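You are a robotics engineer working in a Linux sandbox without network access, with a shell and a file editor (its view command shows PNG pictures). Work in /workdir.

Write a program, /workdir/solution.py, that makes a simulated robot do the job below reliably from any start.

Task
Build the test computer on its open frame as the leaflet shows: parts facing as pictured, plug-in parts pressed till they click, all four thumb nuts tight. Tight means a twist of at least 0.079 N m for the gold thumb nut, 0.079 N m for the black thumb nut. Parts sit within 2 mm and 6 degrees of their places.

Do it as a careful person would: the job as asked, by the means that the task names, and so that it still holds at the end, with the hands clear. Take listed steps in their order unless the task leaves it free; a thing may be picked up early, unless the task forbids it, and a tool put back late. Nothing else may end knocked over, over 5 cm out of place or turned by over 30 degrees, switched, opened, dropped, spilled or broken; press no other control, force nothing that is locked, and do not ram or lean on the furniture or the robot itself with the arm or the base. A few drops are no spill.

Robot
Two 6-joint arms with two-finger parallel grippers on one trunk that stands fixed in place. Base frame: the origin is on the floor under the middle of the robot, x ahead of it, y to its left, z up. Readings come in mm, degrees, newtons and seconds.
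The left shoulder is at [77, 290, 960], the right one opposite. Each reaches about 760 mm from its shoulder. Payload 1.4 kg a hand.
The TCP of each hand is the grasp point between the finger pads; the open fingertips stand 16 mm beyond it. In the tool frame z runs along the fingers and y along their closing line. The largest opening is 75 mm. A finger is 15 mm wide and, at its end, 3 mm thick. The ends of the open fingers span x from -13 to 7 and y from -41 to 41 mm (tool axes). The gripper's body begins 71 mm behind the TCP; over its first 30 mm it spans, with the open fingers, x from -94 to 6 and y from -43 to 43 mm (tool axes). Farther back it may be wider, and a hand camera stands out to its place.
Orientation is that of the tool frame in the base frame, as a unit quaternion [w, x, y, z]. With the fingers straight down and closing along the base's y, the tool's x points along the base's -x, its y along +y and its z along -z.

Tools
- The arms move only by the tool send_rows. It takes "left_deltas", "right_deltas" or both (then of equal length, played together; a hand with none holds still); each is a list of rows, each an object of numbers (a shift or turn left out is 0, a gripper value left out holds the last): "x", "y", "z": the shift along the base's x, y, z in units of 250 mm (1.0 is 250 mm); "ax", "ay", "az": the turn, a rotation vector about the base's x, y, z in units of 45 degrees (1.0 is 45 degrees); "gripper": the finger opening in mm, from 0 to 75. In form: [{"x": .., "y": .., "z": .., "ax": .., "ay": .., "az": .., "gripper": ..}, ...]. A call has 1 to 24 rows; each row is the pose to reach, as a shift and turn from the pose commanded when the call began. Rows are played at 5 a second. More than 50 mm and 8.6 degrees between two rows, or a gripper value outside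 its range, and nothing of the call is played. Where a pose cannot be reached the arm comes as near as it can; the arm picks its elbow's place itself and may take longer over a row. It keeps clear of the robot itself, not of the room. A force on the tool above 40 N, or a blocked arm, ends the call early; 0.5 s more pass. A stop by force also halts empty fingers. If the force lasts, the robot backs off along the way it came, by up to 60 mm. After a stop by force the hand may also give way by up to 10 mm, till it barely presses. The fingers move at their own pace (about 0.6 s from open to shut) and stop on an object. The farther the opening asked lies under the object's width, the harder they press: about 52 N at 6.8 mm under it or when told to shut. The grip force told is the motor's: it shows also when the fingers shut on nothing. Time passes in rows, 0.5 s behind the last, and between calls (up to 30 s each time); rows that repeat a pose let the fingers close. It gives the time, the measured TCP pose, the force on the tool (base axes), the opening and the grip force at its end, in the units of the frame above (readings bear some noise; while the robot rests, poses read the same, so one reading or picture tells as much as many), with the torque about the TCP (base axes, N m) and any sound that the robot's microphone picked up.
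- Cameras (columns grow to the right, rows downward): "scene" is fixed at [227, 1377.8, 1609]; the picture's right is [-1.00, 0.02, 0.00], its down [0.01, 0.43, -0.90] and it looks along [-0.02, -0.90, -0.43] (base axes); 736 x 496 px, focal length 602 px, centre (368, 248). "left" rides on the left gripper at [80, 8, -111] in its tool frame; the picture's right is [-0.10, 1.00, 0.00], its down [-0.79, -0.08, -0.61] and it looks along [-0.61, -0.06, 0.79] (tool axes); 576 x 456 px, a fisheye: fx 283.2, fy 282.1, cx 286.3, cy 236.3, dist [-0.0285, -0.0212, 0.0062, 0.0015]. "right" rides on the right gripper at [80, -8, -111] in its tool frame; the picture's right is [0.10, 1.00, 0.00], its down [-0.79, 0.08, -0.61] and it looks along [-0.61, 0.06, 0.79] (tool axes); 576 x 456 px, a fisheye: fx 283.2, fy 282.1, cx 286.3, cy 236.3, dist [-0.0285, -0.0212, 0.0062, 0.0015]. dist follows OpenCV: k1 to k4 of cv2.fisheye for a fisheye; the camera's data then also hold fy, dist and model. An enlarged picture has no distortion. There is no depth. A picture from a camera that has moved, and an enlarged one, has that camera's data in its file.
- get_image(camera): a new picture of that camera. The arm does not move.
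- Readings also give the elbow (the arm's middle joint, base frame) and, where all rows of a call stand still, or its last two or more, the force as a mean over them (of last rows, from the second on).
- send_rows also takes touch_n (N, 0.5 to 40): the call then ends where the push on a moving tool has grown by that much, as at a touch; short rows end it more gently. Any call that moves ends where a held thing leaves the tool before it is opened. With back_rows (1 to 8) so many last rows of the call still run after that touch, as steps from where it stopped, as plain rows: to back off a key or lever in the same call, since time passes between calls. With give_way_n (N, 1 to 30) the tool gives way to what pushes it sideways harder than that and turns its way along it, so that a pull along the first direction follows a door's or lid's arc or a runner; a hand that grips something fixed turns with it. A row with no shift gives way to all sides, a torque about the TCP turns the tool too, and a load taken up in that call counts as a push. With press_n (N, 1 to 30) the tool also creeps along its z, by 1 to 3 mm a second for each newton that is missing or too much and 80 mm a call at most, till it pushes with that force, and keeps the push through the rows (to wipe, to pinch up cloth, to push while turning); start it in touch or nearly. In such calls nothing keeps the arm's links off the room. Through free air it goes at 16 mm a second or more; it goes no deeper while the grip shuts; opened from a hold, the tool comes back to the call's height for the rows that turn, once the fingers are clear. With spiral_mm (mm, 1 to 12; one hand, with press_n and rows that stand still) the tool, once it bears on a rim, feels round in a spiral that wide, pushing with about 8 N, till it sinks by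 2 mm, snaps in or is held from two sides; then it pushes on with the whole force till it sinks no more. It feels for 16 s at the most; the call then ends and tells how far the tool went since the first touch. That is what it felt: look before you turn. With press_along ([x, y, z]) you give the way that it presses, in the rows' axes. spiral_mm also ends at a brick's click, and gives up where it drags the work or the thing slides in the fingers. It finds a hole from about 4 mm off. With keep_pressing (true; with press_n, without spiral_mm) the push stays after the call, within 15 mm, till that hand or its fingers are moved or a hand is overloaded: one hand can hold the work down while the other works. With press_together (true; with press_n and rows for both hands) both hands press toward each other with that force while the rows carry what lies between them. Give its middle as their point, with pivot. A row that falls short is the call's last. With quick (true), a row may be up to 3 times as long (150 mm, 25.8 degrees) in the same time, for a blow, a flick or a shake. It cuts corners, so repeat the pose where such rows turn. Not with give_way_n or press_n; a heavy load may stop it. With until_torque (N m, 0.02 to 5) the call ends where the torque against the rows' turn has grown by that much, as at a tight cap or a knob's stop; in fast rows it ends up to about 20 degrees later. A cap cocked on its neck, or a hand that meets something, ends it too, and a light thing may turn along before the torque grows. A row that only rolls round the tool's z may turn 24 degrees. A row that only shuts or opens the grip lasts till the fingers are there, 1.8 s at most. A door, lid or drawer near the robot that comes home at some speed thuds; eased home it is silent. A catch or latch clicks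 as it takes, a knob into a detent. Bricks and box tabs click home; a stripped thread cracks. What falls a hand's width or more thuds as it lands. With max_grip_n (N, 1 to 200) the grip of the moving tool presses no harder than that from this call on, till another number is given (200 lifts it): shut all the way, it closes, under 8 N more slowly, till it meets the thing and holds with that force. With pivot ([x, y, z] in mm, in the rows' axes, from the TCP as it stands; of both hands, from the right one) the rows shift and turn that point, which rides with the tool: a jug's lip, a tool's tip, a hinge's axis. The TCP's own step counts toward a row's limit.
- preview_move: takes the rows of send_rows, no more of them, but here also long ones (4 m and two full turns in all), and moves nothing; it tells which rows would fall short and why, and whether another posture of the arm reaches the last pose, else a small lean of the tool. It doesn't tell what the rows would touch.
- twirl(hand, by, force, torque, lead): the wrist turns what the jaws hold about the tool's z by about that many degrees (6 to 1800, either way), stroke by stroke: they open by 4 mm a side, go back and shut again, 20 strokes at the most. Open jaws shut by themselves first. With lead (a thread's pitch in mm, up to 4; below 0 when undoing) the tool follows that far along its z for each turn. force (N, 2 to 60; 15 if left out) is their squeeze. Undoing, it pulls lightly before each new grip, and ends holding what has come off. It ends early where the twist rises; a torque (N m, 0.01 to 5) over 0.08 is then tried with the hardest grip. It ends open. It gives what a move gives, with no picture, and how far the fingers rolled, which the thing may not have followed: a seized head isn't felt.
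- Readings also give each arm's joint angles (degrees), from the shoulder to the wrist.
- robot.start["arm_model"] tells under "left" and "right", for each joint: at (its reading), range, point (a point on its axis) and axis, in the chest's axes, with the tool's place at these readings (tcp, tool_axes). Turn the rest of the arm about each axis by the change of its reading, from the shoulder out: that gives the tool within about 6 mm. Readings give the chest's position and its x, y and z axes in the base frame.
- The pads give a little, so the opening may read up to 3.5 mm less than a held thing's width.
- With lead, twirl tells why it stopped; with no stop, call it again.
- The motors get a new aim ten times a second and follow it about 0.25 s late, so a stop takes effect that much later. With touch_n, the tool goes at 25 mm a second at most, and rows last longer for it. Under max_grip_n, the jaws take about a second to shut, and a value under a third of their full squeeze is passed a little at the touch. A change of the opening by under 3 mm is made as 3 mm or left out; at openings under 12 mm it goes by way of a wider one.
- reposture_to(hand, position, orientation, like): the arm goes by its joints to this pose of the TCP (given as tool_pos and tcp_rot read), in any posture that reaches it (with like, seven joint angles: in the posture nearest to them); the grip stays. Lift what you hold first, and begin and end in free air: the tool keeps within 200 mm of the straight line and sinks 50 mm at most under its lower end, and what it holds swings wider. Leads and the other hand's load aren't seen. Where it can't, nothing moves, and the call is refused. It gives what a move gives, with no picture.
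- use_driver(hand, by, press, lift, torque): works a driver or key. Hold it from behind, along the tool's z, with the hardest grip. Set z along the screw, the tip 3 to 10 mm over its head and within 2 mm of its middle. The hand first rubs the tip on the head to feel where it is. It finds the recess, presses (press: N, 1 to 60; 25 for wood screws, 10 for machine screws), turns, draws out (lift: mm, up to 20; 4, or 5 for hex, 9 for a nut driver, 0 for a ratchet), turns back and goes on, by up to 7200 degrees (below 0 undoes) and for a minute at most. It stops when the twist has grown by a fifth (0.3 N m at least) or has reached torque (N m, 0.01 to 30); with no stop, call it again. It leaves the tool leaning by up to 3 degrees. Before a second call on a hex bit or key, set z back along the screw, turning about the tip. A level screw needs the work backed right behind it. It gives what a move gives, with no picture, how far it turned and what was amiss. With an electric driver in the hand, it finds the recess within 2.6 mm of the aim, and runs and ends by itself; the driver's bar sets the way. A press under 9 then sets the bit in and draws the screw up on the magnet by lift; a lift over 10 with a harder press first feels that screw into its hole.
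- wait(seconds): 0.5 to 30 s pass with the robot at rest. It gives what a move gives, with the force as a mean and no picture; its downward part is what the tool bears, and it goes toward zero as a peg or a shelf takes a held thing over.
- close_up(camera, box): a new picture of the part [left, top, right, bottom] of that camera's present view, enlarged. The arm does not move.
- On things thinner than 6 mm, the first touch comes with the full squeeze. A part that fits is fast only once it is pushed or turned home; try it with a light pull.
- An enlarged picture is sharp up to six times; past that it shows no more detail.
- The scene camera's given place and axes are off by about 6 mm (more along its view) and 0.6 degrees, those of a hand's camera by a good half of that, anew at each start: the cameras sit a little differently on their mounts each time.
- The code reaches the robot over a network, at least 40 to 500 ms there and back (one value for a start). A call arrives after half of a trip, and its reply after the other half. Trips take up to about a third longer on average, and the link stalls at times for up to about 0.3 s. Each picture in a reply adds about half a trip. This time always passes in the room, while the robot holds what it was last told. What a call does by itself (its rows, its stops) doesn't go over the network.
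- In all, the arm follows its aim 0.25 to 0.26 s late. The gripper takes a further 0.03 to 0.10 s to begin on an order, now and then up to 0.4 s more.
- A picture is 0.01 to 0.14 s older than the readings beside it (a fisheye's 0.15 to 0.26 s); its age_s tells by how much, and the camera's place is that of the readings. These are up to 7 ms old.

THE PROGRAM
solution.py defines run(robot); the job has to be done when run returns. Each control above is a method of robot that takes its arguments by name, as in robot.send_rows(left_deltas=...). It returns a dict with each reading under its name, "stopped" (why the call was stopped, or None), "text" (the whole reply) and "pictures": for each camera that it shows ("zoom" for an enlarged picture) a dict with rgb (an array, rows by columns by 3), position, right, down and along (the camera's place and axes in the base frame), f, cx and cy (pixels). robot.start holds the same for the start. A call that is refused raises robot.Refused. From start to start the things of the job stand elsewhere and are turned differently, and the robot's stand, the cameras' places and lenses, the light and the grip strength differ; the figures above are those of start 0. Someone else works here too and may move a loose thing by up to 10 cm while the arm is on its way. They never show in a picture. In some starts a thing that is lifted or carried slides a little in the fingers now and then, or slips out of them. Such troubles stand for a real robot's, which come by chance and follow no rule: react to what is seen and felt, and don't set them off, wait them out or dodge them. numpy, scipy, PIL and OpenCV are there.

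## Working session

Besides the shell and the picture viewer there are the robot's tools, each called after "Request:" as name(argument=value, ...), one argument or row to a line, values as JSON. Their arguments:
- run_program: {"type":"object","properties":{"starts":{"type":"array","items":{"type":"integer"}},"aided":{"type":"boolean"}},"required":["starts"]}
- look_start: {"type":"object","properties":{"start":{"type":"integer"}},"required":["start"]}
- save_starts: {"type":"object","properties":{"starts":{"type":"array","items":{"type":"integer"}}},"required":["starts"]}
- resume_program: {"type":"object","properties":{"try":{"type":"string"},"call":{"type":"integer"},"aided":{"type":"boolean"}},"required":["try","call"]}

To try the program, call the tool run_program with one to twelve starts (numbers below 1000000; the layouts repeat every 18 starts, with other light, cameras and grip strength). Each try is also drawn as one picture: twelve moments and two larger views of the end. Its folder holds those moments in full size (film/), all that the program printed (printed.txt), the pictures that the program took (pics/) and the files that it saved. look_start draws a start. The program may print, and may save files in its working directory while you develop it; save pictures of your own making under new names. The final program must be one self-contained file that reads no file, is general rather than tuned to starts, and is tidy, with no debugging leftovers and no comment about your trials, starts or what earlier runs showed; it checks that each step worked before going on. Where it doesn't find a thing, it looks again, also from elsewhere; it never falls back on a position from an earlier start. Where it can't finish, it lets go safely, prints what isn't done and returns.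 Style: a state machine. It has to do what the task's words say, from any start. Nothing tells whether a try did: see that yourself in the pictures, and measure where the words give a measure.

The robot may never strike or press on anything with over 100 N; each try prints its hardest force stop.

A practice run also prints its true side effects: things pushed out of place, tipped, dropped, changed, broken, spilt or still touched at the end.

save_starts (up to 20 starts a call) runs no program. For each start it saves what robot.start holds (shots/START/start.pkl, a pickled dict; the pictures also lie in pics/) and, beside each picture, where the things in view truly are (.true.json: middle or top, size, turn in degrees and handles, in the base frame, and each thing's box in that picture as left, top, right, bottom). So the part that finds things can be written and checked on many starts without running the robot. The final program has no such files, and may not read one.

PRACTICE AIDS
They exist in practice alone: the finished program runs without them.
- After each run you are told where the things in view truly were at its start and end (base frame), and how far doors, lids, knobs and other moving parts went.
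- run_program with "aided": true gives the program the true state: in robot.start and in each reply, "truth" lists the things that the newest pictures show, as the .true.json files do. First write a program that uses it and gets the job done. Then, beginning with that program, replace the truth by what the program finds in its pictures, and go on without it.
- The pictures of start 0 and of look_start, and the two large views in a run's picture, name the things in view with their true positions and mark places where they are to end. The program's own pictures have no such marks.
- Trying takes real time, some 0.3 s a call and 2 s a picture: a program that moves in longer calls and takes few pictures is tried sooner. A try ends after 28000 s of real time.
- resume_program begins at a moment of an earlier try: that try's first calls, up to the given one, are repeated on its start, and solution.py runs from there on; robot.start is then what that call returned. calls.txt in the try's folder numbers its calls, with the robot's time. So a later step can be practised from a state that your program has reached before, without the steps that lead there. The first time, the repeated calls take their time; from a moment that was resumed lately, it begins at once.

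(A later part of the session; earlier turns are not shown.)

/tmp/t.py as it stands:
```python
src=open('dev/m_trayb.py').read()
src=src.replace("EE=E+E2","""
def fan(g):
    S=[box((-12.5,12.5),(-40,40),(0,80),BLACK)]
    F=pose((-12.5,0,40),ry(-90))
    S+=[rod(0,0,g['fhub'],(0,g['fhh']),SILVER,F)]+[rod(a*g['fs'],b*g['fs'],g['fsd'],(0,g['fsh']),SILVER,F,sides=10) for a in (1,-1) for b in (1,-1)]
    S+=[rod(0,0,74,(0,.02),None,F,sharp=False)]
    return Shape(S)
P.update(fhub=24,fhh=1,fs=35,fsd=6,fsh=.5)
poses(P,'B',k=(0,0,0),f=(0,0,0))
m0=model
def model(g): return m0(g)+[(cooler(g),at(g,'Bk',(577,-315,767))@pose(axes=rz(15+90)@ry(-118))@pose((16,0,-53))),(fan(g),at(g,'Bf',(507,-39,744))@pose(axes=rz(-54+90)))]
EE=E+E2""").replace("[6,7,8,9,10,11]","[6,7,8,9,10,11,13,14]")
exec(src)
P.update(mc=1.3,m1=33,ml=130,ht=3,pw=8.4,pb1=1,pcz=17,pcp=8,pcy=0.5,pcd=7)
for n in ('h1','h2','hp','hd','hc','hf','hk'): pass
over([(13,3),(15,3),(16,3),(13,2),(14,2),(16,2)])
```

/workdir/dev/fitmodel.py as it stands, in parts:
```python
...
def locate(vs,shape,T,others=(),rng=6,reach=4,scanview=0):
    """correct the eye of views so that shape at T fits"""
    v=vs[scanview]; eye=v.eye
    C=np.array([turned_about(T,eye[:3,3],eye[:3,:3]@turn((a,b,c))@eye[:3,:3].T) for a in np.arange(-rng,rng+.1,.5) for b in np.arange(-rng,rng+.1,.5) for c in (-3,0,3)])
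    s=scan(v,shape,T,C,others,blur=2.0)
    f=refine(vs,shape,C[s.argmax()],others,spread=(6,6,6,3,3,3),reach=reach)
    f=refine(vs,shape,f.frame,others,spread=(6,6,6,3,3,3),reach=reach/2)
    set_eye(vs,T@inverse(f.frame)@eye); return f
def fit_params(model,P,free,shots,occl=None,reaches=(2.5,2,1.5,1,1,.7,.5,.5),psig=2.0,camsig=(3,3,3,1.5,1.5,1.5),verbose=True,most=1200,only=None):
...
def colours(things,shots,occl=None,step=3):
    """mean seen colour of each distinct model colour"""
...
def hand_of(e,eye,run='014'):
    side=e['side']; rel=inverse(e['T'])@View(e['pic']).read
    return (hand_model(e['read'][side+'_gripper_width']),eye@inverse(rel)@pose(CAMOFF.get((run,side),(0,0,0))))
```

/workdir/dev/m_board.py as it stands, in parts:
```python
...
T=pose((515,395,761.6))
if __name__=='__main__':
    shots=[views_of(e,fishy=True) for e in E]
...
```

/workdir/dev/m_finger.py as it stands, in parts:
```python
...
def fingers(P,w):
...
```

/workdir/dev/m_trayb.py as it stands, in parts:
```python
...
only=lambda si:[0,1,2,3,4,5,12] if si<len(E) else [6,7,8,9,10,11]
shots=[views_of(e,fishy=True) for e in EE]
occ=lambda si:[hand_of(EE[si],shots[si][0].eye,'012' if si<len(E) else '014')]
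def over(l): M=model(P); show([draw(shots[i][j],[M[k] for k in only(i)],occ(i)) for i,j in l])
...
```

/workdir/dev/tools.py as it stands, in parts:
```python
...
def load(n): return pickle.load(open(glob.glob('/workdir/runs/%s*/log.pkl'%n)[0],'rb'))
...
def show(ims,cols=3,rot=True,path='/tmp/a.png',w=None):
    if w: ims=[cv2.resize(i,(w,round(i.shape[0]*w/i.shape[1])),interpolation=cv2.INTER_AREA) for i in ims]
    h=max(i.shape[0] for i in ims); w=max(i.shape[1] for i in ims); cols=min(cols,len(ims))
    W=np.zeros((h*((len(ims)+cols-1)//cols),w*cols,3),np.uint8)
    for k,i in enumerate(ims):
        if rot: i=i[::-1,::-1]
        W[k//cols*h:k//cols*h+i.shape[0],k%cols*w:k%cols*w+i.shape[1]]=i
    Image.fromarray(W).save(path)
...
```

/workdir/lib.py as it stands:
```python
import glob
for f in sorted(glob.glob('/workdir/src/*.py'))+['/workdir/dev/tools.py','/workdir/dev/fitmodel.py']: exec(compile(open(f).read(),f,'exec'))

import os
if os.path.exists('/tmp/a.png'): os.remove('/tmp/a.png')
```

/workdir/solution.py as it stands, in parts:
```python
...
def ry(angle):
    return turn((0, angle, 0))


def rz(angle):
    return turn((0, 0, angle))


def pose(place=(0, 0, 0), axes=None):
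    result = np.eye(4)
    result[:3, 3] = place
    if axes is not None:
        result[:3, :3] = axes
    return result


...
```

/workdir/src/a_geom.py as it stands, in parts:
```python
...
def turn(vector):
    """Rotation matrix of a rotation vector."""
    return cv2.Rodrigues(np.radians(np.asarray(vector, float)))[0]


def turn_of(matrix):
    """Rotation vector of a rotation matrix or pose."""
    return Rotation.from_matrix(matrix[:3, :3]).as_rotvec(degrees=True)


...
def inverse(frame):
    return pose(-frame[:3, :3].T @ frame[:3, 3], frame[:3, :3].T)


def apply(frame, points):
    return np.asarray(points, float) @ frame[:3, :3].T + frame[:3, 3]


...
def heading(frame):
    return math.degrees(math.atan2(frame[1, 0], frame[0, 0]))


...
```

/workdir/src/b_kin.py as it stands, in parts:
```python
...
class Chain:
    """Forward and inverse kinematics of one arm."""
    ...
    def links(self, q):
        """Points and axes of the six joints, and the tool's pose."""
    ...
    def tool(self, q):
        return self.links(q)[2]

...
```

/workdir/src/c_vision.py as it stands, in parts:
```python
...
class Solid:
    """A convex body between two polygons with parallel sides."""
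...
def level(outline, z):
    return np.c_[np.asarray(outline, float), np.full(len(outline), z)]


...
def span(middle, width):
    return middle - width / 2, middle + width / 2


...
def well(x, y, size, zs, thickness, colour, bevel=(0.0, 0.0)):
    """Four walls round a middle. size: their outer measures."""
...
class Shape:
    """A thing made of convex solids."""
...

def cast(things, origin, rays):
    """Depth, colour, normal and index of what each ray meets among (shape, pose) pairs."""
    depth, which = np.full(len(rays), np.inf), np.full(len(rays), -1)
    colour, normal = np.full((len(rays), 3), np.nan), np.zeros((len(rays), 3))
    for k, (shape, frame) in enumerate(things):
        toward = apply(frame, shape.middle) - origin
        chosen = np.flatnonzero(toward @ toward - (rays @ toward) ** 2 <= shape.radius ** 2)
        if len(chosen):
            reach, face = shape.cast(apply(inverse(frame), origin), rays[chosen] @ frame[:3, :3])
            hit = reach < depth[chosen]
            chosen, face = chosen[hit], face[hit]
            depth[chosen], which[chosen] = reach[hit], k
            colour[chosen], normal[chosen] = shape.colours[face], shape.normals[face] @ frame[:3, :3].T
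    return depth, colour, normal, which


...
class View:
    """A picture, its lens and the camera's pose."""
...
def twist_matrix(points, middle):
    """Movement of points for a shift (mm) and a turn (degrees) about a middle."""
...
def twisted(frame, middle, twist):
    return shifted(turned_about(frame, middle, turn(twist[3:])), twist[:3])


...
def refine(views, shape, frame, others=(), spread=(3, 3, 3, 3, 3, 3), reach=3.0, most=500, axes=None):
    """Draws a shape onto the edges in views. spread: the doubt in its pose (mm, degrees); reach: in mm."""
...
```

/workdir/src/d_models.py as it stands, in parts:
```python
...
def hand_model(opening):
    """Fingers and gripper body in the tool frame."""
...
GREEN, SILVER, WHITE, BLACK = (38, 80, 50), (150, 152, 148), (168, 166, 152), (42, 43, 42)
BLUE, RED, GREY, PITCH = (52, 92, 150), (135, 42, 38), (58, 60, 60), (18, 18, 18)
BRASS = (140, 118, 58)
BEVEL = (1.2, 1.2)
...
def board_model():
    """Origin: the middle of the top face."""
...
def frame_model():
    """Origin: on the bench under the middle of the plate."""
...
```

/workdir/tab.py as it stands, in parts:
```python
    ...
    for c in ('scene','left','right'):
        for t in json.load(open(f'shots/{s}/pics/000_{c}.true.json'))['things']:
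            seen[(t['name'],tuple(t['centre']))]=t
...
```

View /tmp/a.png

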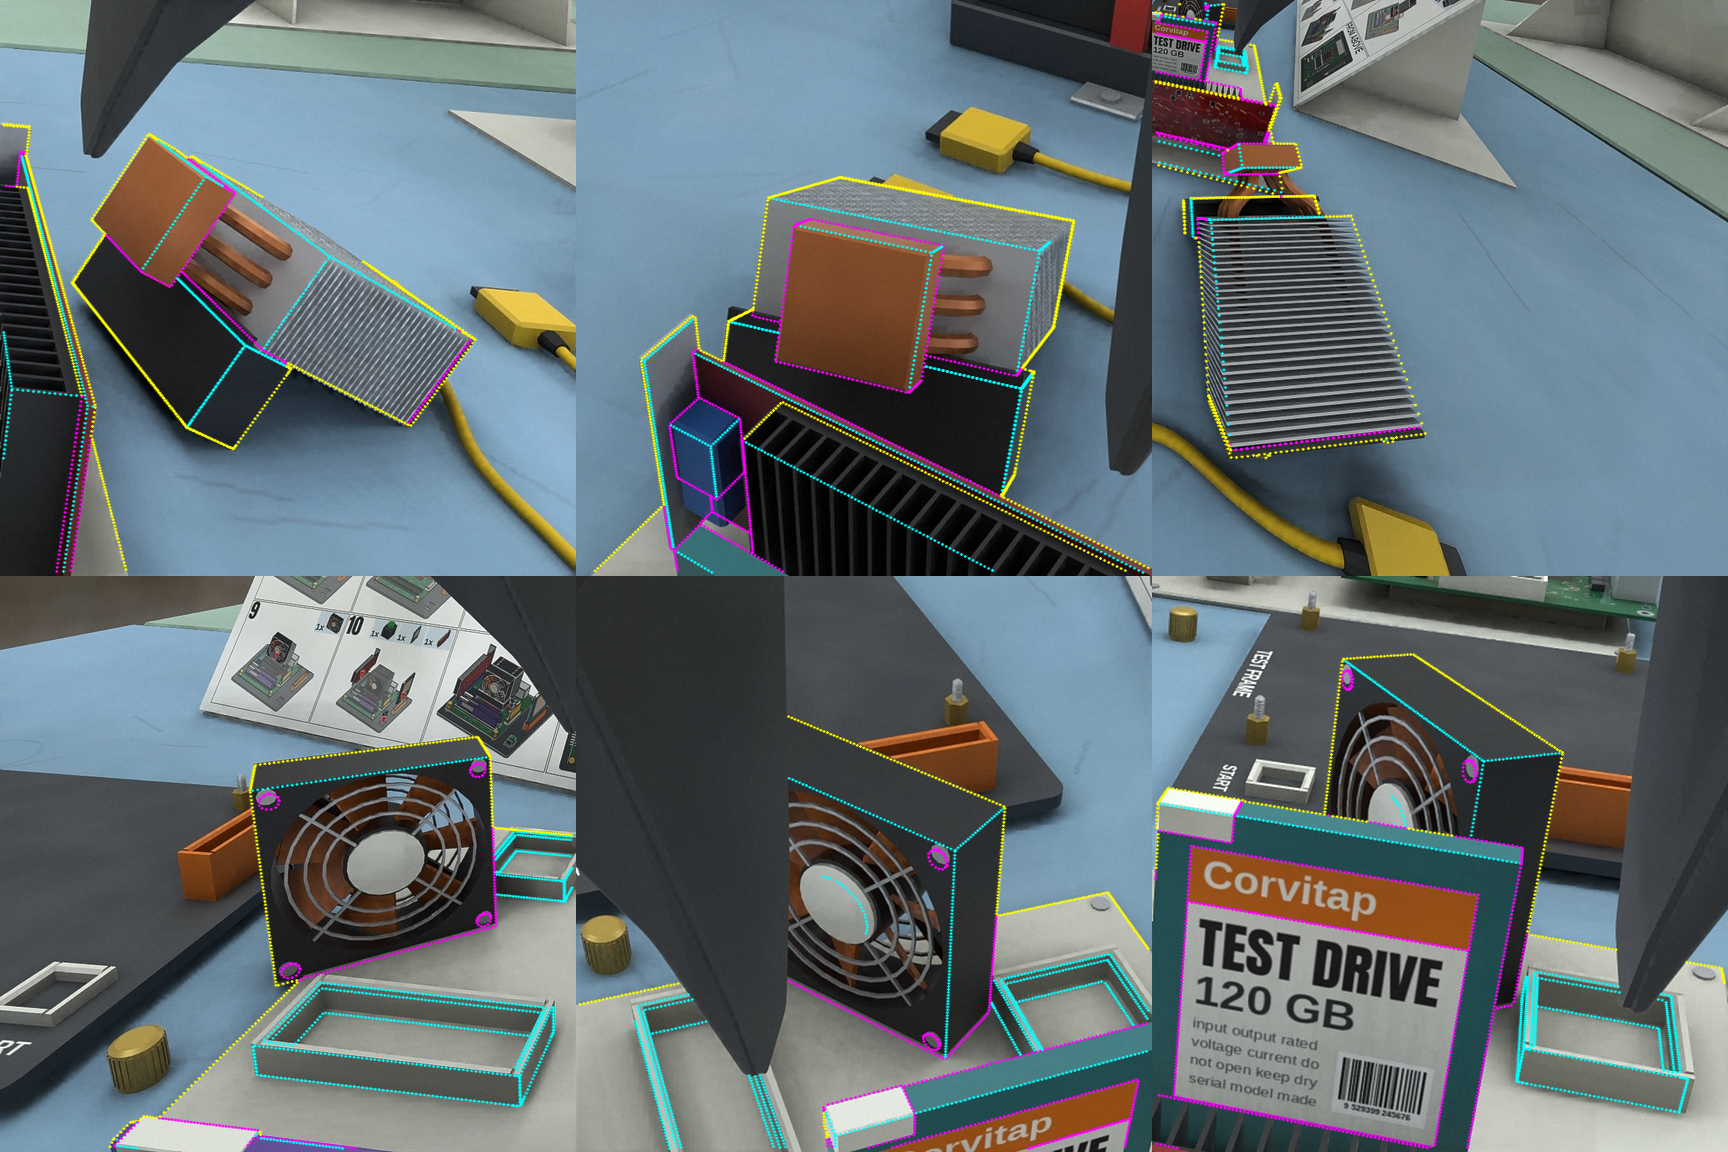

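```bash
cd /workdir && python3 - <<'EOF'
s=open('/tmp/t.py').read()
s=s[:s.index('over([(13')]
s=s.replace("    S+=[rod(0,0,74,(0,.02),None,F,sharp=False)]\n","")
s+='''
P.update(hfl=32,hfh=16,hfx=-63,hkl=43,hkw=43,hkx=50,hky=-475,cpz=28,kbh=14,fs=35.5,fsd=5)
fixed=[k for k in P if k.endswith('_z') or k.endswith('_c')]+['Am1_y','Ad_x','Ad_y','Bd_x','Bd_y','Ap_x','Bp_x','Ac_x','Bc_x','Ak_a','Ak_b','Ap_a','Ap_b','Bp_a','Bp_b','Am1_a','Am2_a','Bm1_a','Bm2_a','Ad_b','Bd_b','Ac_b','Bc_b','Ak_x','mc','ht','Bf_a','Bf_b','pw']
fixed=[k for k in fixed if k not in ('Bk_z','Bk_c','Bf_c')]
P=fit_params(model,P,[k for k in P if k not in fixed],shots,occ,reaches=(1.5,1,1,.7,.6),most=400,only=only)
M=model(P); colours([M[k] for k in only(12)],shots[10:],lambda si:occ(si+10),6)
over([(10,1),(10,3),(12,3),(11,3),(15,1),(14,1)])
'''
open('/tmp/t.py','w').write(s)
EOF
python3 /tmp/t.py
```

```text
support 0.69 rms px 0.60
mt=7.16, ml=128.94, m0=8.05, m1=33.19, mwt=7.31, mw0=33.08, mw1=63.00, mwz=28.24, mwh=33.11, ml0=9.98, ml1=50.24, mlz=12.15, mlh=26.61, ph=11.45, pl=47.67, py0=-3.94, py1=-1.93, pz0=11.26(±2.0), pz1=37.68, pb0=-21.27, pb1=1.85, pby=4.14, pbz=11.43, pbh=36.47, pcz=15.13, pcp=9.36, pcy=1.22, pcd=7.20, pc0=4.00, pc1=21.96, dt=7.07, dh=100.11, dw0=-35.30, dw1=-20.12, dwt=7.59, dwz=94.28, dwh=100.14, dl=56.39, dl0=31.54, dl1=79.61, dl2=92.03, c0=-71.96, c1=70.23, cz=9.31, ch=67.96, cs0=-66.02, cs1=43.51, csy=15.85, csz=16.19, csh=65.91, cb0=-1.79, cb1=16.94, cbz=9.59(±0.2), cbh=77.16, cp0=57.03, cp1=70.17, cpy=12.15, cpz=28.79(±0.5), cph=52.60, kb=36.89, kbh=12.91, kf0=-17.66, kf1=17.99, kfw=79.72, kfz=35.45, kfh=103.68, kth=105.69, kcx=-33.97, kcl=31.72, kcw=86.55, kcz=25.97, kch=45.89, kcf=33.37(±1.8), kpx=0.29, kpp=11.05, kpy=26.04, kpd=6.64, kph=107.88, t0=-192.86, t1=89.05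, ta=-654.60, tb=-415.30, h1x=-166.98, h1y=-505.40, h1l=8.37(±0.2), h1w=138.99(±0.2), h1h=14.44(±0.2), h2x=-124.32, h2y=-505.00, h2l=7.88, h2w=140.31(±0.2), h2h=12.01, hpx=-145.21, hpy=-621.27, hpl=57.31(±0.2), hpw=13.49, hph=13.19, hdx=-20.29, hdy=-568.03, hdl=76.86(±0.2), hdw=14.49, hdh=24.47, hcx=-0.44(±0.6), hcy=-631.21(±0.3), hcl=91.62(±1.1), hcw=5.86(±0.6), hch=12.33(±0.2), hfx=-63.20, hfy=-474.92, hfl=31.90, hfw=86.98, hfh=15.72, hkx=50.12, hky=-474.92(±0.2), hkl=43.98, hkw=43.86(±0.2), hkh=14.66, Ak_y=-474.85, Am1_x=-167.33, Am1_b=3.64(±0.2), Am2_x=-124.29, Am2_y=-504.98, Am2_b=-2.94, Ap_y=-622.17, Ad_a=0.06, Ac_y=-632.25, Ac_a=-0.31, Bm1_x=-167.33, Bm1_y=-504.90, Bm1_b=3.46, Bm2_x=-124.06, Bm2_y=-504.93, Bm2_b=-3.51, Bp_y=-622.19, Bd_a=0.03, Bc_y=-632.35, Bc_a=-0.20, fhub=27.66(±0.3), fhh=1.03(±2.0), fs=35.35, fsd=6.18(±0.2), fsh=0.50(±2.0), Bk_x=-0.14, Bk_y=-0.13, Bk_z=-0.75, Bk_a=0.07, Bk_b=-0.02, Bk_c=-0.49, Bf_x=0.06, Bf_y=0.44, Bf_c=0.26
(40, 42, 44) top None side [47. 50. 52.] 10994
(42, 43, 42) top [46. 51. 50.] side [31. 32. 32.] 13458
(58, 60, 60) top [51. 53. 54.] side [38. 38. 38.] 641
(75, 135, 135) top [ 71. 126. 132.] side [40. 77. 80.] 3775
(98, 66, 150) top [ 88.  72. 135.] side [57. 50. 78.] 9518
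(125, 50, 52) top [119.  66.  66.] side [83. 41. 45.] 4161
(135, 137, 137) top [102. 108. 110.] side [101.  99. 101.] 4724
(150, 148, 134) top [141. 142. 134.] side [83. 84. 78.] 67346
(150, 152, 148) top [137. 141. 140.] side [102. 107. 110.] 1663
(168, 166, 152) top [90. 90. 80.] side [73. 73. 67.] 261
(195, 160, 50) top [156. 135.  47.] side [110.  98.  46.] 352
(200, 200, 185) top [220. 224. 216.] side [109. 112. 110.] 2132
(140, 118, 58) top [60. 51. 70.] side [69. 58. 39.] 41
(52, 92, 150) top [ 30.  58. 101.] side [35. 52. 80.] 276
(175, 110, 70) top [174. 110.  66.] side [123.  75.  45.] 2416
(200, 200, 195) top None side [145. 149. 145.] 2536
(230, 135, 60) top [63. 72. 60.] side [147.  78.  24.] 959
```

View /tmp/a.png

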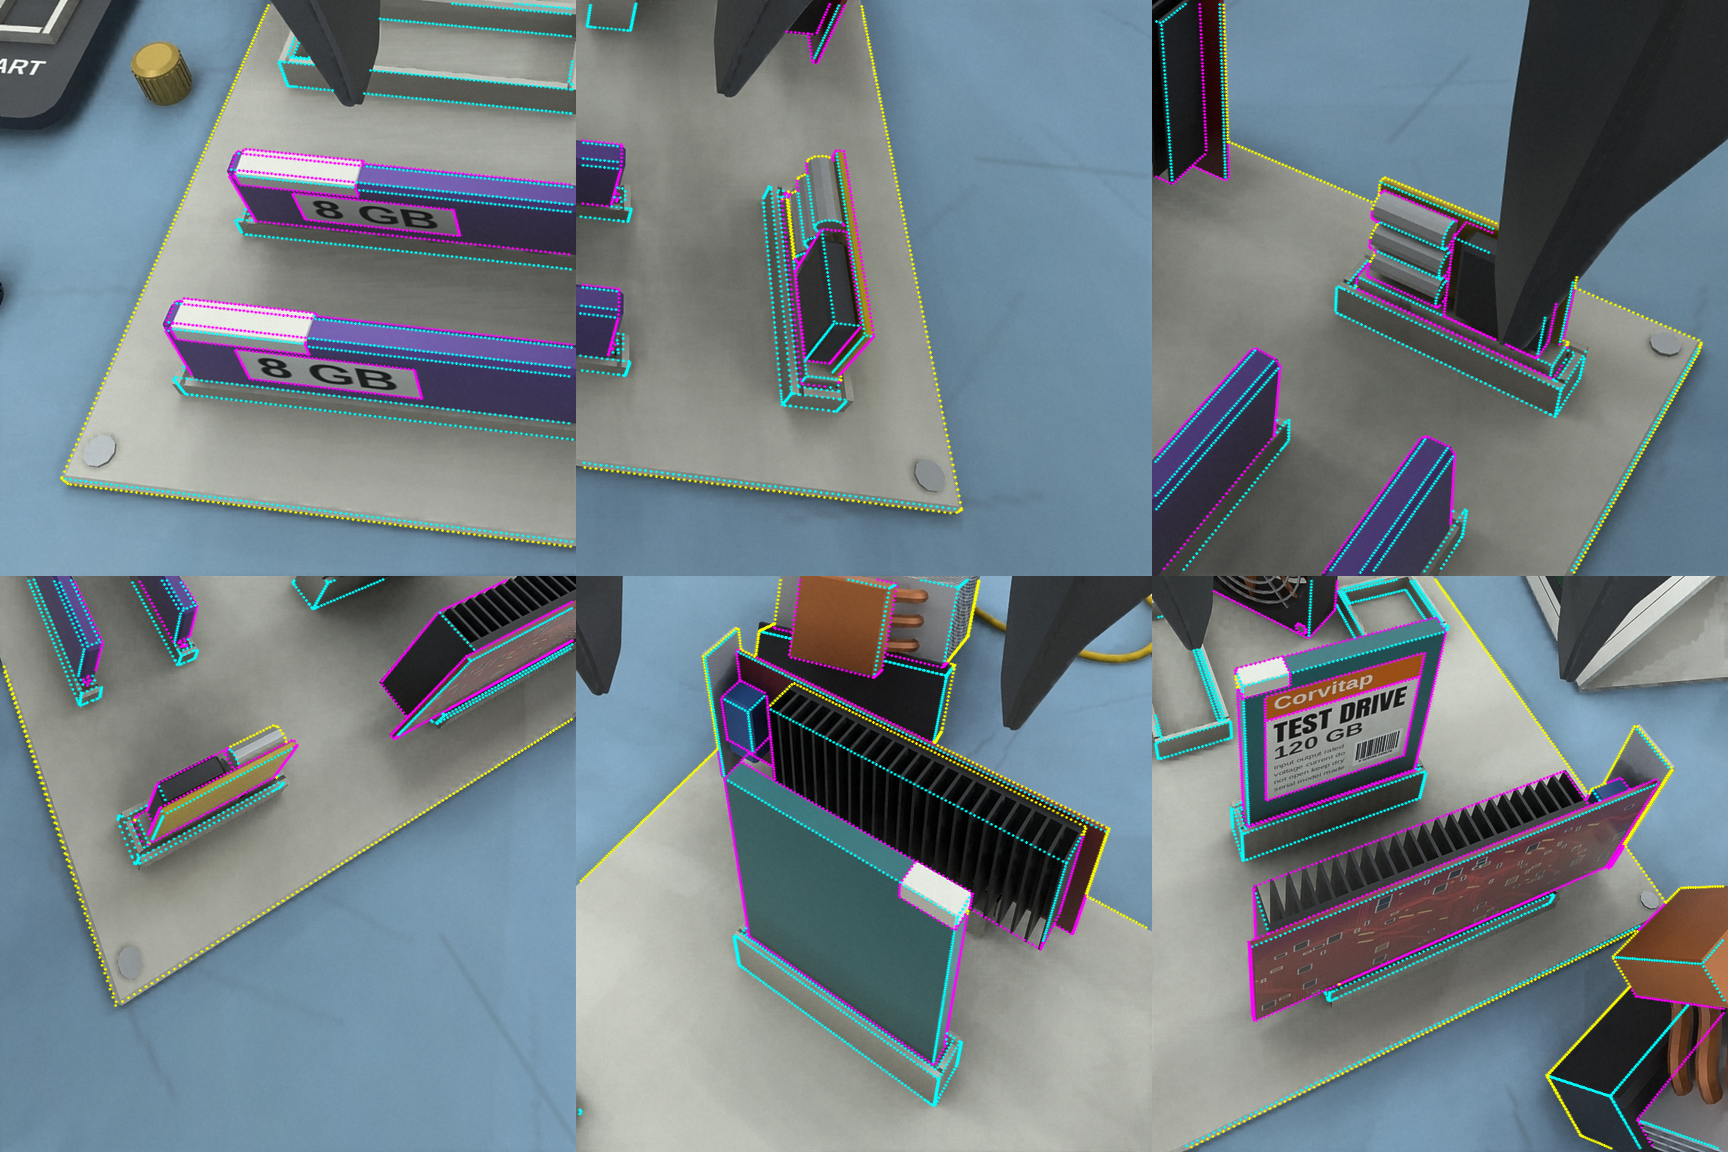

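```bash
cd /workdir && cat >> src/d_models.py <<'EOF'


def memory_model():
    section = [(-3.5, 8), (3.5, 8), (3.5, 31.9), (2.3, 33.1), (-2.3, 33.1), (-3.5, 31.9)]
    return Shape([Solid(*(level(section, y)[:, [0, 2, 1]] for y in (-64.5, 64.5)), (94, 72, 140)),
                  box((-0.7, 0.7), (-66.5, 66.5), (0, 8), None), box((-3.7, 3.7), (33, 63), (28.2, 33.2), SNOW),
                  box((-3.6, 3.6), (10, 50.2), (12.2, 26.6), SNOW)])


def power_model():
    cans = [rod(-15.1 - 9.4 * k, 1.2, 7.2, (4, 22), SILVER, pose(axes=ry(90)), sides=10) for k in range(3)]
    return Shape([box((-25, 25), (-4, 4), (0, 11.3), WHITE), box((-23.9, 23.9), (-3.9, -2), (11.3, 37.8), (175, 148, 50)),
                  box((-21.3, 1), (-2, 4.2), (11.4, 36.5), GREY), *cans])


def drive_model():
    return Shape([box((-35, 35), (-3.5, 3.5), (0, 100), (70, 126, 130)),
                  box((-35.3, -20.1), (-3.8, 3.8), (94.3, 100.1), SNOW),
                  box((-28.2, 28.2), (-3.55, 0), (31.5, 79.6), SNOW),
                  box((-28.2, 28.2), (-3.55, 0), (79.6, 92), (225, 125, 45))])


def card_model():
    return Shape([box((-72, 70.2), (-0.8, 0.8), (9.3, 68), (128, 60, 62)), box((-42.5, 42.5), (-0.8, 0.8), (0, 9.3), None),
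                  box((-66, 43.5), (0.8, 15.9), (16.2, 66), BLACK), box((70.2, 71.2), (-1.8, 17), (9.6, 77.4), SILVER),
                  box((57, 70.2), (0.8, 12.1), (24, 52.6), (42, 74, 125))])


CRADLE_AT = (-34.0, 0.0, 28.0)


def cooler_model():
    x = CRADLE_AT[0]
    solids = [box((-18.5, 18.5), (-18.5, 18.5), (0, 13), COPPER),
              box((-17.9, 17.9), (-39.9, 39.9), (35.5, 103.8), (140, 142, 143)),
              box((-17.9, 17.9), (-39.9, 39.9), (103.8, 105.8), GREY),
              *well(x, 0, (31.8, 86.6), (26, 46), 3, BLACK, BEVEL), box(span(x, 31.8), (-43.3, 43.3), (26, 28), BLACK)]
    for side in (1, -1):
        solids += [rod(11 * k, side * 26, 6.6, (105.8, 107.9), COPPER, sides=8, start=22.5) for k in (-1, 0, 1)]
        solids.append(box((-14, 14), sorted((side * 9, side * 29)), (13, 35.5), None, sharp=False))
    return Shape(solids)


def fan_model():
    """Origin: the fan's middle. The grille faces -x."""
    face = pose((-12.5, 0, 0), ry(-90))
    screws = [rod(i * 35.4, j * 35.4, 6, (0, 0.5), SILVER, face, sides=10) for i in (1, -1) for j in (1, -1)]
    return Shape([box((-12.5, 12.5), (-40, 40), (-40, 40), (46, 48, 48)), rod(0, 0, 27.6, (0, 1), SILVER, face), *screws])


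def board_tray_model():
    """Origin: on the bench under the middle of the mainboard."""
    return Shape([box((-192.9, 73), (-104, 104), (0, 4), TRAY), box((-65, 65), (-65, 65), (4, 19.5), None, sharp=False),
                  box(span(-150, 22), span(60, 22), (4, 16), TRAY),
                  *(box(span(-150, 24), span(-35 + side * 28.3, 15.5), (4, 16), TRAY) for side in (1, -1))])


HOLDERS = {"near memory": (-115.2, 30, 8.3, 140, 12), "far memory": (-72.3, 30, 8.3, 140, 12),
           "power": (-93.2, -87.2, 57.3, 15, 13.2), "drive": (32, -33, 77, 14.3, 24.4),
           "card": (52, -97.3, 92, 8.3, 12.3), "fan": (-11.2, 60, 32, 87, 15.8), "cooler": (102, 60, 44, 44, 14.7)}


def rack_model():
    """The tray with the upright holders. Origin: on the bench under its middle."""
    solids = [box((-141, 141), (-119.7, 119.7), (0, 4), TRAY)]
    for x, y, length, width, height in HOLDERS.values():
        solids += well(x, y, (length, width), (4, height), 3, TRAY, BEVEL)
    return Shape(solids)
EOF
sed -i 's/^BRASS = (140, 118, 58)/BRASS, COPPER, SNOW, TRAY = (140, 118, 58), (176, 111, 68), (212, 215, 205), (138, 137, 126)/' src/d_models.py
sed -n '/^def run/,$p' runs/013_start0/solution.py; python3 -c "
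exec(open('lib.py').read())
st,L=load('013_start0'); print(len(L),L[0].keys()); print([ (e['tag'],e['side'][0]) for e in L]); fr=pickle.load(open('runs/013_start0/fr.pkl','rb')); print(type(fr),len(fr))"
```

```text
def run(robot):
    rng=np.random.default_rng(1)
    L=RawArm(robot,'left'); R=RawArm(robot,'right')
    th={t['name']:t for t in robot.start['truth']['things']} if isinstance(robot.start['truth'],dict) else {t['name']:t for t in robot.start['truth']}
    B=np.array(th['bare mainboard']['centre'])
    def park(A): A.go(A.c.joints(pose((250,450*A.c.mirror,950),hand_axes())))
    park(L); park(R)
    for A in (L,R):
        k=0
        while k<30:
            y=rng.uniform(-60,420) if A is L else rng.uniform(-400,120)
            T=pose((rng.uniform(330,600),y,rng.uniform(850 if A is L and y>100 else 910,960)),hand_axes(rng.uniform(-90,90),rng.uniform(-5,35),rng.uniform(-15,15)))
            if A.c.margin(T)<5: continue
            k+=1
            A.go(A.c.joints(T)); shoot(A,'cal')
            for sc in (2,0.5,1,0.3,4):
                A.go(np.clip(A.aim+rng.normal(0,sc/2,6),JOINT_LOW+2,JOINT_HIGH-2),nmin=2)
            if k%5==0: shoot(A,'cal2')
        park(A)
    pickle.dump((robot.start,LOG),open('log.pkl','wb')); pickle.dump((L.log,R.log),open('fr.pkl','wb'))
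72 dict_keys(['tag', 'side', 'pic', 'read', 'zoom', 'q', 'aim', 'T', 'n'])
[('cal', 'l'), ('cal', 'l'), ('cal', 'l'), ('cal', 'l'), ('cal', 'l'), ('cal2', 'l'), ('cal', 'l'), ('cal', 'l'), ('cal', 'l'), ('cal', 'l'), ('cal', 'l'), ('cal2', 'l'), ('cal', 'l'), ('cal', 'l'), ('cal', 'l'), ('cal', 'l'), ('cal', 'l'), ('cal2', 'l'), ('cal', 'l'), ('cal', 'l'), ('cal', 'l'), ('cal', 'l'), ('cal', 'l'), ('cal2', 'l'), ('cal', 'l'), ('cal', 'l'), ('cal', 'l'), ('cal', 'l'), ('cal', 'l'), ('cal2', 'l'), ('cal', 'l'), ('cal', 'l'), ('cal', 'l'), ('cal', 'l'), ('cal', 'l'), ('cal2', 'l'), ('cal', 'r'), ('cal', 'r'), ('cal', 'r'), ('cal', 'r'), ('cal', 'r'), ('cal2', 'r'), ('cal', 'r'), ('cal', 'r'), ('cal', 'r'), ('cal', 'r'), ('cal', 'r'), ('cal2', 'r'), ('cal', 'r'), ('cal', 'r'), ('cal', 'r'), ('cal', 'r'), ('cal', 'r'), ('cal2', 'r'), ('cal', 'r'), ('cal', 'r'), ('cal', 'r'), ('cal', 'r'), ('cal', 'r'), ('cal2', 'r'), ('cal', 'r'), ('cal', 'r'), ('cal', 'r'), ('cal', 'r'), ('cal', 'r'), ('cal2', 'r'), ('cal', 'r'), ('cal', 'r'), ('cal', 'r'), ('cal', 'r'), ('cal', 'r'), ('cal2', 'r')]
<class 'tuple'> 2
```

```bash
cd /workdir && python3 - <<'EOF'
s=open('src/c_vision.py').read()
s=s.replace('''def cast(things, origin, rays):''','''def joined(things):
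    """One shape out of several (shape, pose) pairs."""
    return Shape([Solid(*np.split(solid.corners, 2), solid.colour, frame, solid.sharp)
                  for shape, frame in things for solid in shape.solids])


def cast(things, origin, rays):''')
open('src/c_vision.py','w').write(s)
EOF
cat > dev/cal1.py <<'EOF'
exec(open('lib.py').read())
import time
run=sys.argv[1]; st,L=load(run); B={'013_start0':(565,395),'013_start15':(565,295)}[run]
o=np.array([*B,0.])
things=[(board_model(),pose(o+(0,0,761.6))),(board_tray_model(),pose(o+(0,0,740))),(rack_model(),pose(o+(-51.9,-535,740))),(drive_model(),pose(o+(-20,-568,744))),(card_model(),pose(o+(0,-632.3,744))),(power_model(),pose(o+(-145,-622.2,744))),
 (memory_model(),pose(o+(-167.3,-505,744),ry(3.5))),(memory_model(),pose(o+(-124.2,-505,744),ry(-3.3)))]
F={'013_start0':pose((518,145,740),rz(3)),'013_start15':pose((565,42,740),rz(7))}[run]
if len(sys.argv)>2: F=pickle.load(open('/tmp/F'+run,'rb')); things.append((frame_model(),F))
S=joined(things); out=[]; last={}
Fs=[]
for e in L:
    t=time.time(); v=View(e['pic']); side=e['side']
    H=[(hand_model(75),e['T'])]
    if side in last: v.eye=v.read@last[side]
    H=[hand_of(e,v.eye,'x')]
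    f=locate([v],S,np.eye(4),H,rng=3 if side in last else 7,reach=8)
    H=[hand_of(e,v.eye,'x')]
    f=refine([v],S,np.eye(4),H,spread=(6,6,6,3,3,3),reach=3,most=1500); v.eye=inverse(f.frame)@v.eye
    rel=inverse(v.read)@v.eye
    if side not in last: last[side]=rel
    # covariance of camera twist about its own centre
    A=np.eye(6); d=f.middle-v.eye[:3,3]; A[:3,3:]=twist_matrix(d[None],np.zeros(3))[0][:,3:]
    info=A.T@f.information@A
    out.append((side,e['q'],e['aim'],v.read,v.eye,info,f.support,e['T']))
    if len(sys.argv)==2:
        g=refine([v],frame_model(),F,H+[(S,np.eye(4))],spread=(1,1,.1,.1,.1,1),reach=3); Fs.append(np.r_[g.frame[:3,3],heading(g.frame),g.support])
    else: print(side[0],'%.2f'%f.support,f.count,(v.eye[:3,3]-v.read[:3,3]).round(1),turn_of(rel).round(2),np.sqrt(np.diag(np.linalg.inv(info))).round(2),'%.1fs'%(time.time()-t))
if Fs:
    m=np.median(Fs,0); print(m,np.std(Fs,0)); pickle.dump(pose((m[0],m[1],740),rz(m[3])),open('/tmp/F'+run,'wb'))
pickle.dump(out,open('dev/cal_%s.pkl'%run,'wb'))
EOF
(python3 dev/cal1.py 013_start0; python3 dev/cal1.py 013_start0 2 | awk 'NR%4==0') > /tmp/o1 & (python3 dev/cal1.py 013_start15; python3 dev/cal1.py 013_start15 2 | awk 'NR%4==0') >/tmp/o2; wait; cat /tmp/o1 /tmp/o2
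```

```text
[517.81 145.68 740.     3.03   0.69] [1.11 1.03 0.06 0.26 0.25]
l 0.67 1103 [-2.5  3.8  4.6] [ 2.25  1.84 -0.67] [0.82 0.73 0.81 0.09 0.19 0.07] 0.5s
l 0.61 911 [ 3.1 -6.1  7.7] [ 2.1   0.57 -2.34] [1.09 0.63 1.27 0.08 0.27 0.06] 0.8s
l 0.63 1468 [-0.9 -0.8  3.4] [0.74 2.84 0.27] [0.85 0.55 0.84 0.07 0.21 0.06] 0.4s
l 0.63 1484 [-2.5 -4.8  4.4] [ 2.82  1.85 -2.49] [0.7  0.56 0.82 0.07 0.19 0.07] 0.7s
l 0.65 849 [ 1.  -7.2  6.9] [ 2.27  2.44 -0.76] [1.   0.58 0.64 0.09 0.26 0.08] 0.4s
l 0.64 1172 [-2.3 -1.8  3.2] [ 1.5   3.14 -0.11] [0.67 0.82 0.93 0.08 0.18 0.08] 0.6s
l 0.63 601 [ 11.1 -10.3   2.4] [-0.98  2.75  0.06] [0.88 1.13 0.9  0.25 0.19 0.14] 0.5s
l 0.64 863 [ 3.  -1.6  2.9] [0.06 2.76 0.17] [0.53 0.64 0.77 0.09 0.16 0.09] 0.4s
l 0.64 1009 [ 7.1  0.8 -0.7] [-2.26  2.75 -0.64] [1.48 0.78 1.37 0.14 0.29 0.06] 0.4s
r 0.67 685 [ 0.3 -8.   0.7] [ 3.12  0.64 -4.58] [0.83 0.84 0.79 0.16 0.2  0.1 ] 0.3s
r 0.67 406 [-1.1 -7.5 -8.6] [-0.93 -0.34 -6.28] [0.82 0.88 0.64 0.2  0.16 0.12] 0.4s
r 0.67 1152 [ 9.2 -3.9 -0.9] [ 3.12  3.92 -0.49] [1.16 0.59 1.4  0.1  0.23 0.08] 0.5s
r 0.68 695 [20.3 -8.8 -4.7] [ 4.14  3.86 -0.59] [1.11 0.8  1.48 0.16 0.22 0.09] 0.4s
r 0.65 607 [ 1.5 -8.  -1.5] [ 3.86  1.91 -3.65] [0.87 0.73 1.18 0.15 0.22 0.1 ] 0.3s
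r 0.70 692 [ 9.6  1.  -4.7] [-0.29  4.72  0.75] [1.2  0.62 1.13 0.14 0.19 0.1 ] 0.5s
r 0.67 1697 [ 8.1 -6.9 -2.5] [ 4.13  1.11 -1.68] [0.88 0.5  1.   0.08 0.22 0.06] 0.6s
r 0.68 406 [13.9 -7.7 -6. ] [0.35 5.52 0.23] [1.86 1.56 1.88 0.34 0.31 0.17] 0.5s
r 0.66 1063 [12.  -4.9 -5.7] [1.9  3.45 1.15] [1.13 0.58 1.17 0.12 0.23 0.06] 0.3s
[564.85  42.74 739.99   6.77   0.74] [1.2  1.06 0.05 0.41 0.23]
l 0.41 1353 [-6.2 22.5 14.6] [-2.67 -0.04  0.89] [1.16 1.58 1.43 0.16 0.28 0.12] 0.7s
l 0.59 938 [  5.2   8.5 -26.4] [-3.4   0.34  3.47] [1.19 0.52 1.75 0.1  0.29 0.09] 0.5s
l 0.72 1267 [-12.2  -2.5  -4.2] [-4.25 -2.58  0.46] [0.73 0.73 0.75 0.08 0.18 0.07] 0.8s
l 0.65 1374 [-7.4  3.2 -1.7] [-3.89  0.38  4.21] [0.85 0.54 0.92 0.07 0.19 0.08] 0.5s
l 0.76 814 [-10.1   0.7  -3.1] [-4.34 -0.93  1.52] [0.71 0.5  0.68 0.1  0.22 0.08] 0.4s
l 0.52 1121 [-12.6  -3.7 -13.7] [-5.82 -2.14  1.81] [0.78 0.95 1.35 0.09 0.23 0.1 ] 0.4s
l 0.75 265 [-15.5   1.6  -2.3] [-2.35 -3.75 -1.63] [1.23 1.74 0.84 0.39 0.3  0.17] 0.2s
l 0.69 896 [-10.3  -1.7  -3.6] [-4.04 -1.5  -1.  ] [0.48 0.76 0.76 0.08 0.15 0.1 ] 0.3s
l 0.75 900 [-17.8  -7.4   1.7] [-0.54 -4.63 -1.33] [1.45 1.18 1.23 0.16 0.26 0.1 ] 0.3s
r 0.70 887 [-5.4  4.  -4.3] [-3.56  2.35  3.18] [0.75 0.93 0.68 0.16 0.18 0.08] 0.4s
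r 0.69 739 [-5.8  3.8  4.1] [1.36 1.96 4.84] [1.04 0.89 1.01 0.21 0.19 0.1 ] 0.3s
r 0.66 1424 [-4.6  1.5 -5.7] [-5.24 -1.45 -1.42] [0.92 0.5  1.31 0.08 0.23 0.08] 0.4s
r 0.70 785 [-15.   16.8  -7.4] [-3.94 -2.1  -1.51] [1.41 1.35 1.93 0.21 0.24 0.15] 0.4s
r 0.69 882 [-3.8  3.  -2.4] [-4.57  1.34  2.45] [0.71 0.95 0.81 0.15 0.18 0.09] 0.3s
r 0.67 993 [-11.7   3.5  -2.1] [-1.54 -3.8  -3.72] [1.16 0.52 0.87 0.11 0.21 0.08] 0.5s
r 0.71 1480 [-5.9  9.2 -1.6] [-4.94  0.85 -0.7 ] [0.75 0.58 1.   0.07 0.2  0.06] 0.8s
r 0.64 765 [-9.7  2.6 -3.8] [-3.15 -3.85 -2.21] [1.12 0.83 1.54 0.18 0.25 0.1 ] 0.5s
r 0.70 865 [-10.3   9.8  -5. ] [-2.95 -2.14 -3.78] [1.41 0.83 1.97 0.18 0.24 0.1 ] 0.3s
```

```bash
cd /workdir && cat > dev/cal2.py <<'EOF'
exec(open('lib.py').read())
from scipy.optimize import least_squares
def lever(c,q):
    """gravity torque about each joint of unit masses at tool body, and at wrist/elbow"""
    p,h,T=c.links(q); g=np.array([0,0,-1.])
    def tq(x,n): t=(np.cross(x-p,g)*h).sum(1)/300; t[n:]=0; return t
    return tq(apply(T,(-35,0,-95)),6),tq(p[3],3),tq(p[2],2)
def models(name):
    pass
for run in ('013_start0','013_start15'):
  D=pickle.load(open('dev/cal_%s.pkl'%run,'rb'))
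  for side in ('left','right'):
    c=Chain(side); d=[x for x in D if x[0]==side and x[6]>.58]
    rel=[inverse(x[7])@x[3] for x in d]; W=[np.linalg.cholesky(x[5]).T for x in d]
    LV=[lever(c,x[1]) for x in d]
    def res(p,use,raw=False):
        P={}; i=0
        for k,n in use: P[k]=p[i:i+n]; i+=n
        out=[]
        for x,r,w,lv in zip(d,rel,W,LV):
            q=x[1]+P['off']
            if 'sag' in P: q=q+P['sag']*lv[0]
            if 'sag2' in P: q=q+np.r_[0,P['sag2'][0]*lv[1][1]+P['sag2'][1]*lv[2][1],P['sag2'][2]*lv[1][2],0,0,0]
            if 'gain' in P: q=q+P['gain']*(x[1]-(0,30,80,50,90,0))/50
            if 'back' in P: q=q+P['back']*np.sign(x[2]-x[1])
            if 'sin' in P: q=q+P['sin'][:6]*np.sin(np.radians(x[1]))+P['sin'][6:]*np.cos(np.radians(x[1]))
            T=c.tool(q)@inverse(c.tool(x[1]))@x[7]
            if 'base' in P: T=twisted(T,c.base,P['base'])
            E=T@pose(P['cam'][:3],turn(P['cam'][3:]))@r
            e=np.r_[x[4][:3,3]-E[:3,3],turn_of(x[4][:3,:3]@E[:3,:3].T)]
            if raw: out.append(np.r_[e[:3]+np.radians(np.cross(e[3:],T[:3,3]-E[:3,3])),e[3:]])
            else: out.append(w@e)
        if raw: return np.array(out),P
        return np.r_[np.concatenate(out),p*0.2]
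    print('==',run,side,len(d))
    for extra in ([],[('sag',6)],[('sag',6),('back',6)],[('sag',6),('gain',6)],[('sag',6),('base',6)],[('sag',6),('sag2',3)],[('sag',6),('gain',6),('base',6),('back',6),('sag2',3)]):
        use=[('off',6),('cam',6)]+extra
        r=least_squares(res,np.zeros(sum(n for k,n in use)),args=(use,),loss='soft_l1',f_scale=2)
        e,P=res(r.x,use,True); print([k for k,n in extra],'chi %.2f'%np.sqrt(np.mean(r.fun**2)),'rms',np.sqrt((e**2).mean(0)))
        if len(extra) in (1,5): print('    ',{k:v.round(2).tolist() for k,v in P.items()})
EOF
python3 dev/cal2.py
```

```text
== 013_start0 left 36
[] chi 14.60 rms [2.56 5.   3.16 0.35 0.34 0.23]
['sag'] chi 13.30 rms [1.48 5.27 1.51 0.34 0.45 0.21]
     {'off': [0.21, 4.98, -5.21, 2.39, 1.35, 1.1], 'cam': [-0.96, 0.59, -11.85, 0.42, -0.26, -1.57], 'sag': [0.0, -1.58, 3.17, -0.89, -0.82, 25.02]}
['sag', 'back'] chi 11.94 rms [1.56 4.74 1.48 0.3  0.46 0.25]
['sag', 'gain'] chi 7.26 rms [1.84 3.06 1.57 0.31 0.54 0.49]
['sag', 'base'] chi 4.12 rms [0.78 1.52 0.98 0.21 0.27 0.22]
['sag', 'sag2'] chi 12.97 rms [1.64 5.26 1.68 0.31 0.5  0.21]
['sag', 'gain', 'base', 'back', 'sag2'] chi 3.23 rms [0.63 1.19 0.82 0.19 0.22 0.18]
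     {'off': [0.46, -1.48, 1.72, 2.6, 1.28, 1.9], 'cam': [1.3, -0.47, -6.19, 0.27, -0.35, -1.52], 'sag': [-0.0, 0.27, -0.92, 2.2, -5.94, 20.82], 'gain': [0.04, 0.67, -0.22, -0.4, -1.66, 0.01], 'base': [15.35, 2.74, -4.64, -0.19, -0.76, -0.46], 'back': [-0.11, -0.08, -0.01, 0.05, 0.02, -0.06], 'sag2': [1.57, -2.38, 0.21]}
== 013_start0 right 30
[] chi 13.16 rms [3.02 4.71 3.93 0.49 0.25 0.2 ]
['sag'] chi 12.39 rms [2.58 5.07 2.84 0.41 0.6  0.17]
     {'off': [-0.41, 7.24, -5.47, 4.5, -0.16, -2.38], 'cam': [-0.68, -1.75, -3.83, -0.03, -0.45, -1.0], 'sag': [-0.0, -2.36, 1.38, 1.03, 3.1, 6.51]}
['sag', 'back'] chi 11.24 rms [2.54 4.74 2.8  0.37 0.59 0.17]
['sag', 'gain'] chi 6.35 rms [2.22 2.61 3.21 0.32 1.08 0.42]
['sag', 'base'] chi 3.62 rms [0.98 1.24 1.05 0.27 0.16 0.2 ]
['sag', 'sag2'] chi 12.03 rms [2.3  5.28 2.62 0.4  0.64 0.17]
['sag', 'gain', 'base', 'back', 'sag2'] chi 2.55 rms [0.98 1.12 1.11 0.25 0.21 0.15]
     {'off': [-0.1, 0.26, 3.75, 2.49, -0.49, -2.37], 'cam': [0.41, -1.93, 7.24, -0.0, -0.22, -0.85], 'sag': [0.0, 0.56, -1.43, 6.42, 3.03, 4.47], 'gain': [-0.19, 0.09, 0.12, 0.95, -0.02, -0.03], 'base': [16.08, 1.72, 5.53, -0.21, -1.25, -0.09], 'back': [-0.13, -0.06, -0.01, -0.06, -0.11, -0.03], 'sag2': [0.63, -1.32, -1.72]}
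== 013_start15 left 27
[] chi 11.91 rms [3.97 3.95 5.49 0.5  0.77 0.3 ]
['sag'] chi 8.75 rms [3.8  4.5  5.   0.49 0.64 0.27]
     {'off': [0.83, -7.03, 8.35, -5.47, 1.52, -1.75], 'cam': [2.78, 2.97, -2.35, -0.38, 0.02, -0.45], 'sag': [0.0, 2.56, -3.9, 3.17, 2.89, 10.43]}
['sag', 'back'] chi 8.46 rms [3.65 4.26 5.01 0.53 0.54 0.32]
['sag', 'gain'] chi 6.41 rms [3.29 3.26 4.74 0.52 0.46 0.47]
['sag', 'base'] chi 3.84 rms [2.18 1.25 4.76 0.49 0.26 0.31]
['sag', 'sag2'] chi 8.39 rms [3.32 4.46 4.61 0.51 0.6  0.28]
['sag', 'gain', 'base', 'back', 'sag2'] chi 3.13 rms [1.91 0.78 4.61 0.42 0.21 0.2 ]
     {'off': [0.18, 3.51, -0.57, -4.49, 1.76, -2.04], 'cam': [-0.64, 3.06, -2.83, -0.29, -0.02, -0.25], 'sag': [-0.0, -1.11, 2.21, -0.81, -3.52, 13.51], 'gain': [-0.29, 0.14, -0.33, 0.01, -1.08, -0.03], 'base': [-19.67, -3.09, 0.68, -0.2, -0.84, -0.18], 'back': [-0.1, 0.01, 0.02, 0.06, 0.06, -0.02], 'sag2': [-1.65, 2.36, -1.61]}
== 013_start15 right 28
[] chi 10.93 rms [4.87 4.77 4.82 0.53 0.92 0.21]
['sag'] chi 8.57 rms [3.2  5.23 2.35 0.55 0.61 0.2 ]
     {'off': [0.41, -9.29, 7.46, -4.72, -0.77, 0.83], 'cam': [0.43, 1.39, 8.6, 0.09, 0.14, -0.23], 'sag': [-0.0, 3.63, -3.58, 3.24, 1.11, -3.63]}
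['sag', 'back'] chi 7.95 rms [3.06 5.04 2.29 0.54 0.61 0.27]
['sag', 'gain'] chi 4.51 rms [2.18 4.07 2.59 0.53 0.57 0.49]
['sag', 'base'] chi 2.52 rms [0.73 1.87 1.32 0.51 0.2  0.19]
['sag', 'sag2'] chi 8.46 rms [3.17 5.37 2.46 0.56 0.64 0.2 ]
['sag', 'gain', 'base', 'back', 'sag2'] chi 1.97 rms [0.56 1.69 1.1  0.5  0.15 0.13]
     {'off': [-0.14, 1.0, -1.02, -4.86, -1.09, 0.68], 'cam': [-2.54, 1.72, 2.43, -0.04, -0.12, -0.62], 'sag': [-0.0, 0.12, 0.3, -0.57, -7.56, 7.95], 'gain': [-0.21, 2.07, -0.29, -0.48, -1.93, -0.05], 'base': [-23.46, 0.21, 2.11, -0.41, -0.45, -0.14], 'back': [-0.08, -0.01, -0.0, -0.01, 0.02, -0.01], 'sag2': [0.77, -3.87, 0.56]}
```

```bash
cd /workdir
cat > dev/layouts.py <<'EOF'
exec(open('lib.py').read())
import json
def truth(s):
    seen={}
    for c in ('scene','left','right'):
        for t in json.load(open(f'shots/{s}/pics/000_{c}.true.json'))['things']: seen[(t['name'],tuple(t['centre']))]=t
    return list(seen.values())
if __name__=='__main__':
  ims=[]
  for s in range(18):
    im=np.full((290,570,3),255,np.uint8); k=.46
    def px(p): return (int((610-p[1])*k),int((880-p[0])*k))
    def rect(c,yaw,a,b,col,th=1): cv2.polylines(im,[np.array([px(np.array(c[:2])+rz(yaw)[:2,:2]@np.array(p)) for p in ((a/2,b/2),(-a/2,b/2),(-a/2,-b/2),(a/2,-b/2))])],True,col,th)
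    T=truth(s); B=[t for t in T if 'mainboard' in t['name']][0]['centre']
    for y in (300,-300): cv2.circle(im,px((60,y)),int(594*k),(210,210,210)); cv2.circle(im,px((60,y)),int(740*k),(210,210,255))
    cv2.line(im,px((B[0]-240,700)),px((B[0]-240,-700)),(0,0,0))
    rect((B[0]-60,B[1]),0,266,208,(150,150,150)); rect((B[0]-52,B[1]-535),0,282,240,(150,150,150))
    rect((B[0]-20,B[1]-568),0,70,7,(0,150,150))
    for t in T:
        n=t['name']; c=t['centre']; a,b,h=t['size']
        col=(200,150,0) if 'gold' in n else (0,0,255) if 'sink' in n else (0,160,0) if 'button' in n else (255,0,0) if 'contact' in n else (255,100,0) if 'tower' in n else (200,0,200) if 'fan' in n else (0,0,0)
        if t['tilt']>60:
            rect(c,t['yaw'],a,h,col,2); cv2.line(im,px(c),px(np.array(c[:2])+rz(t['yaw'])[:2,:2]@(0,-h*.7)),col)
        else: rect(c,t['yaw'],a,b,col,2 if a<30 or 'fan' in n else 1)
        if 'test frame' in n: rect(np.array(c[:2])+rz(t['yaw']+90)[:2,:2]@(35,-101),t['yaw']+90,77,14,(255,100,0))
    cv2.putText(im,'%d  %d,%d'%(s,B[0],B[1]),(3,14),0,.5,(0,0,0)); im[-1]=0; im[:,-1]=0
    ims.append(im)
  show(ims,3,rot=False)
EOF
python3 dev/layouts.py
```

```text
(no output)
```

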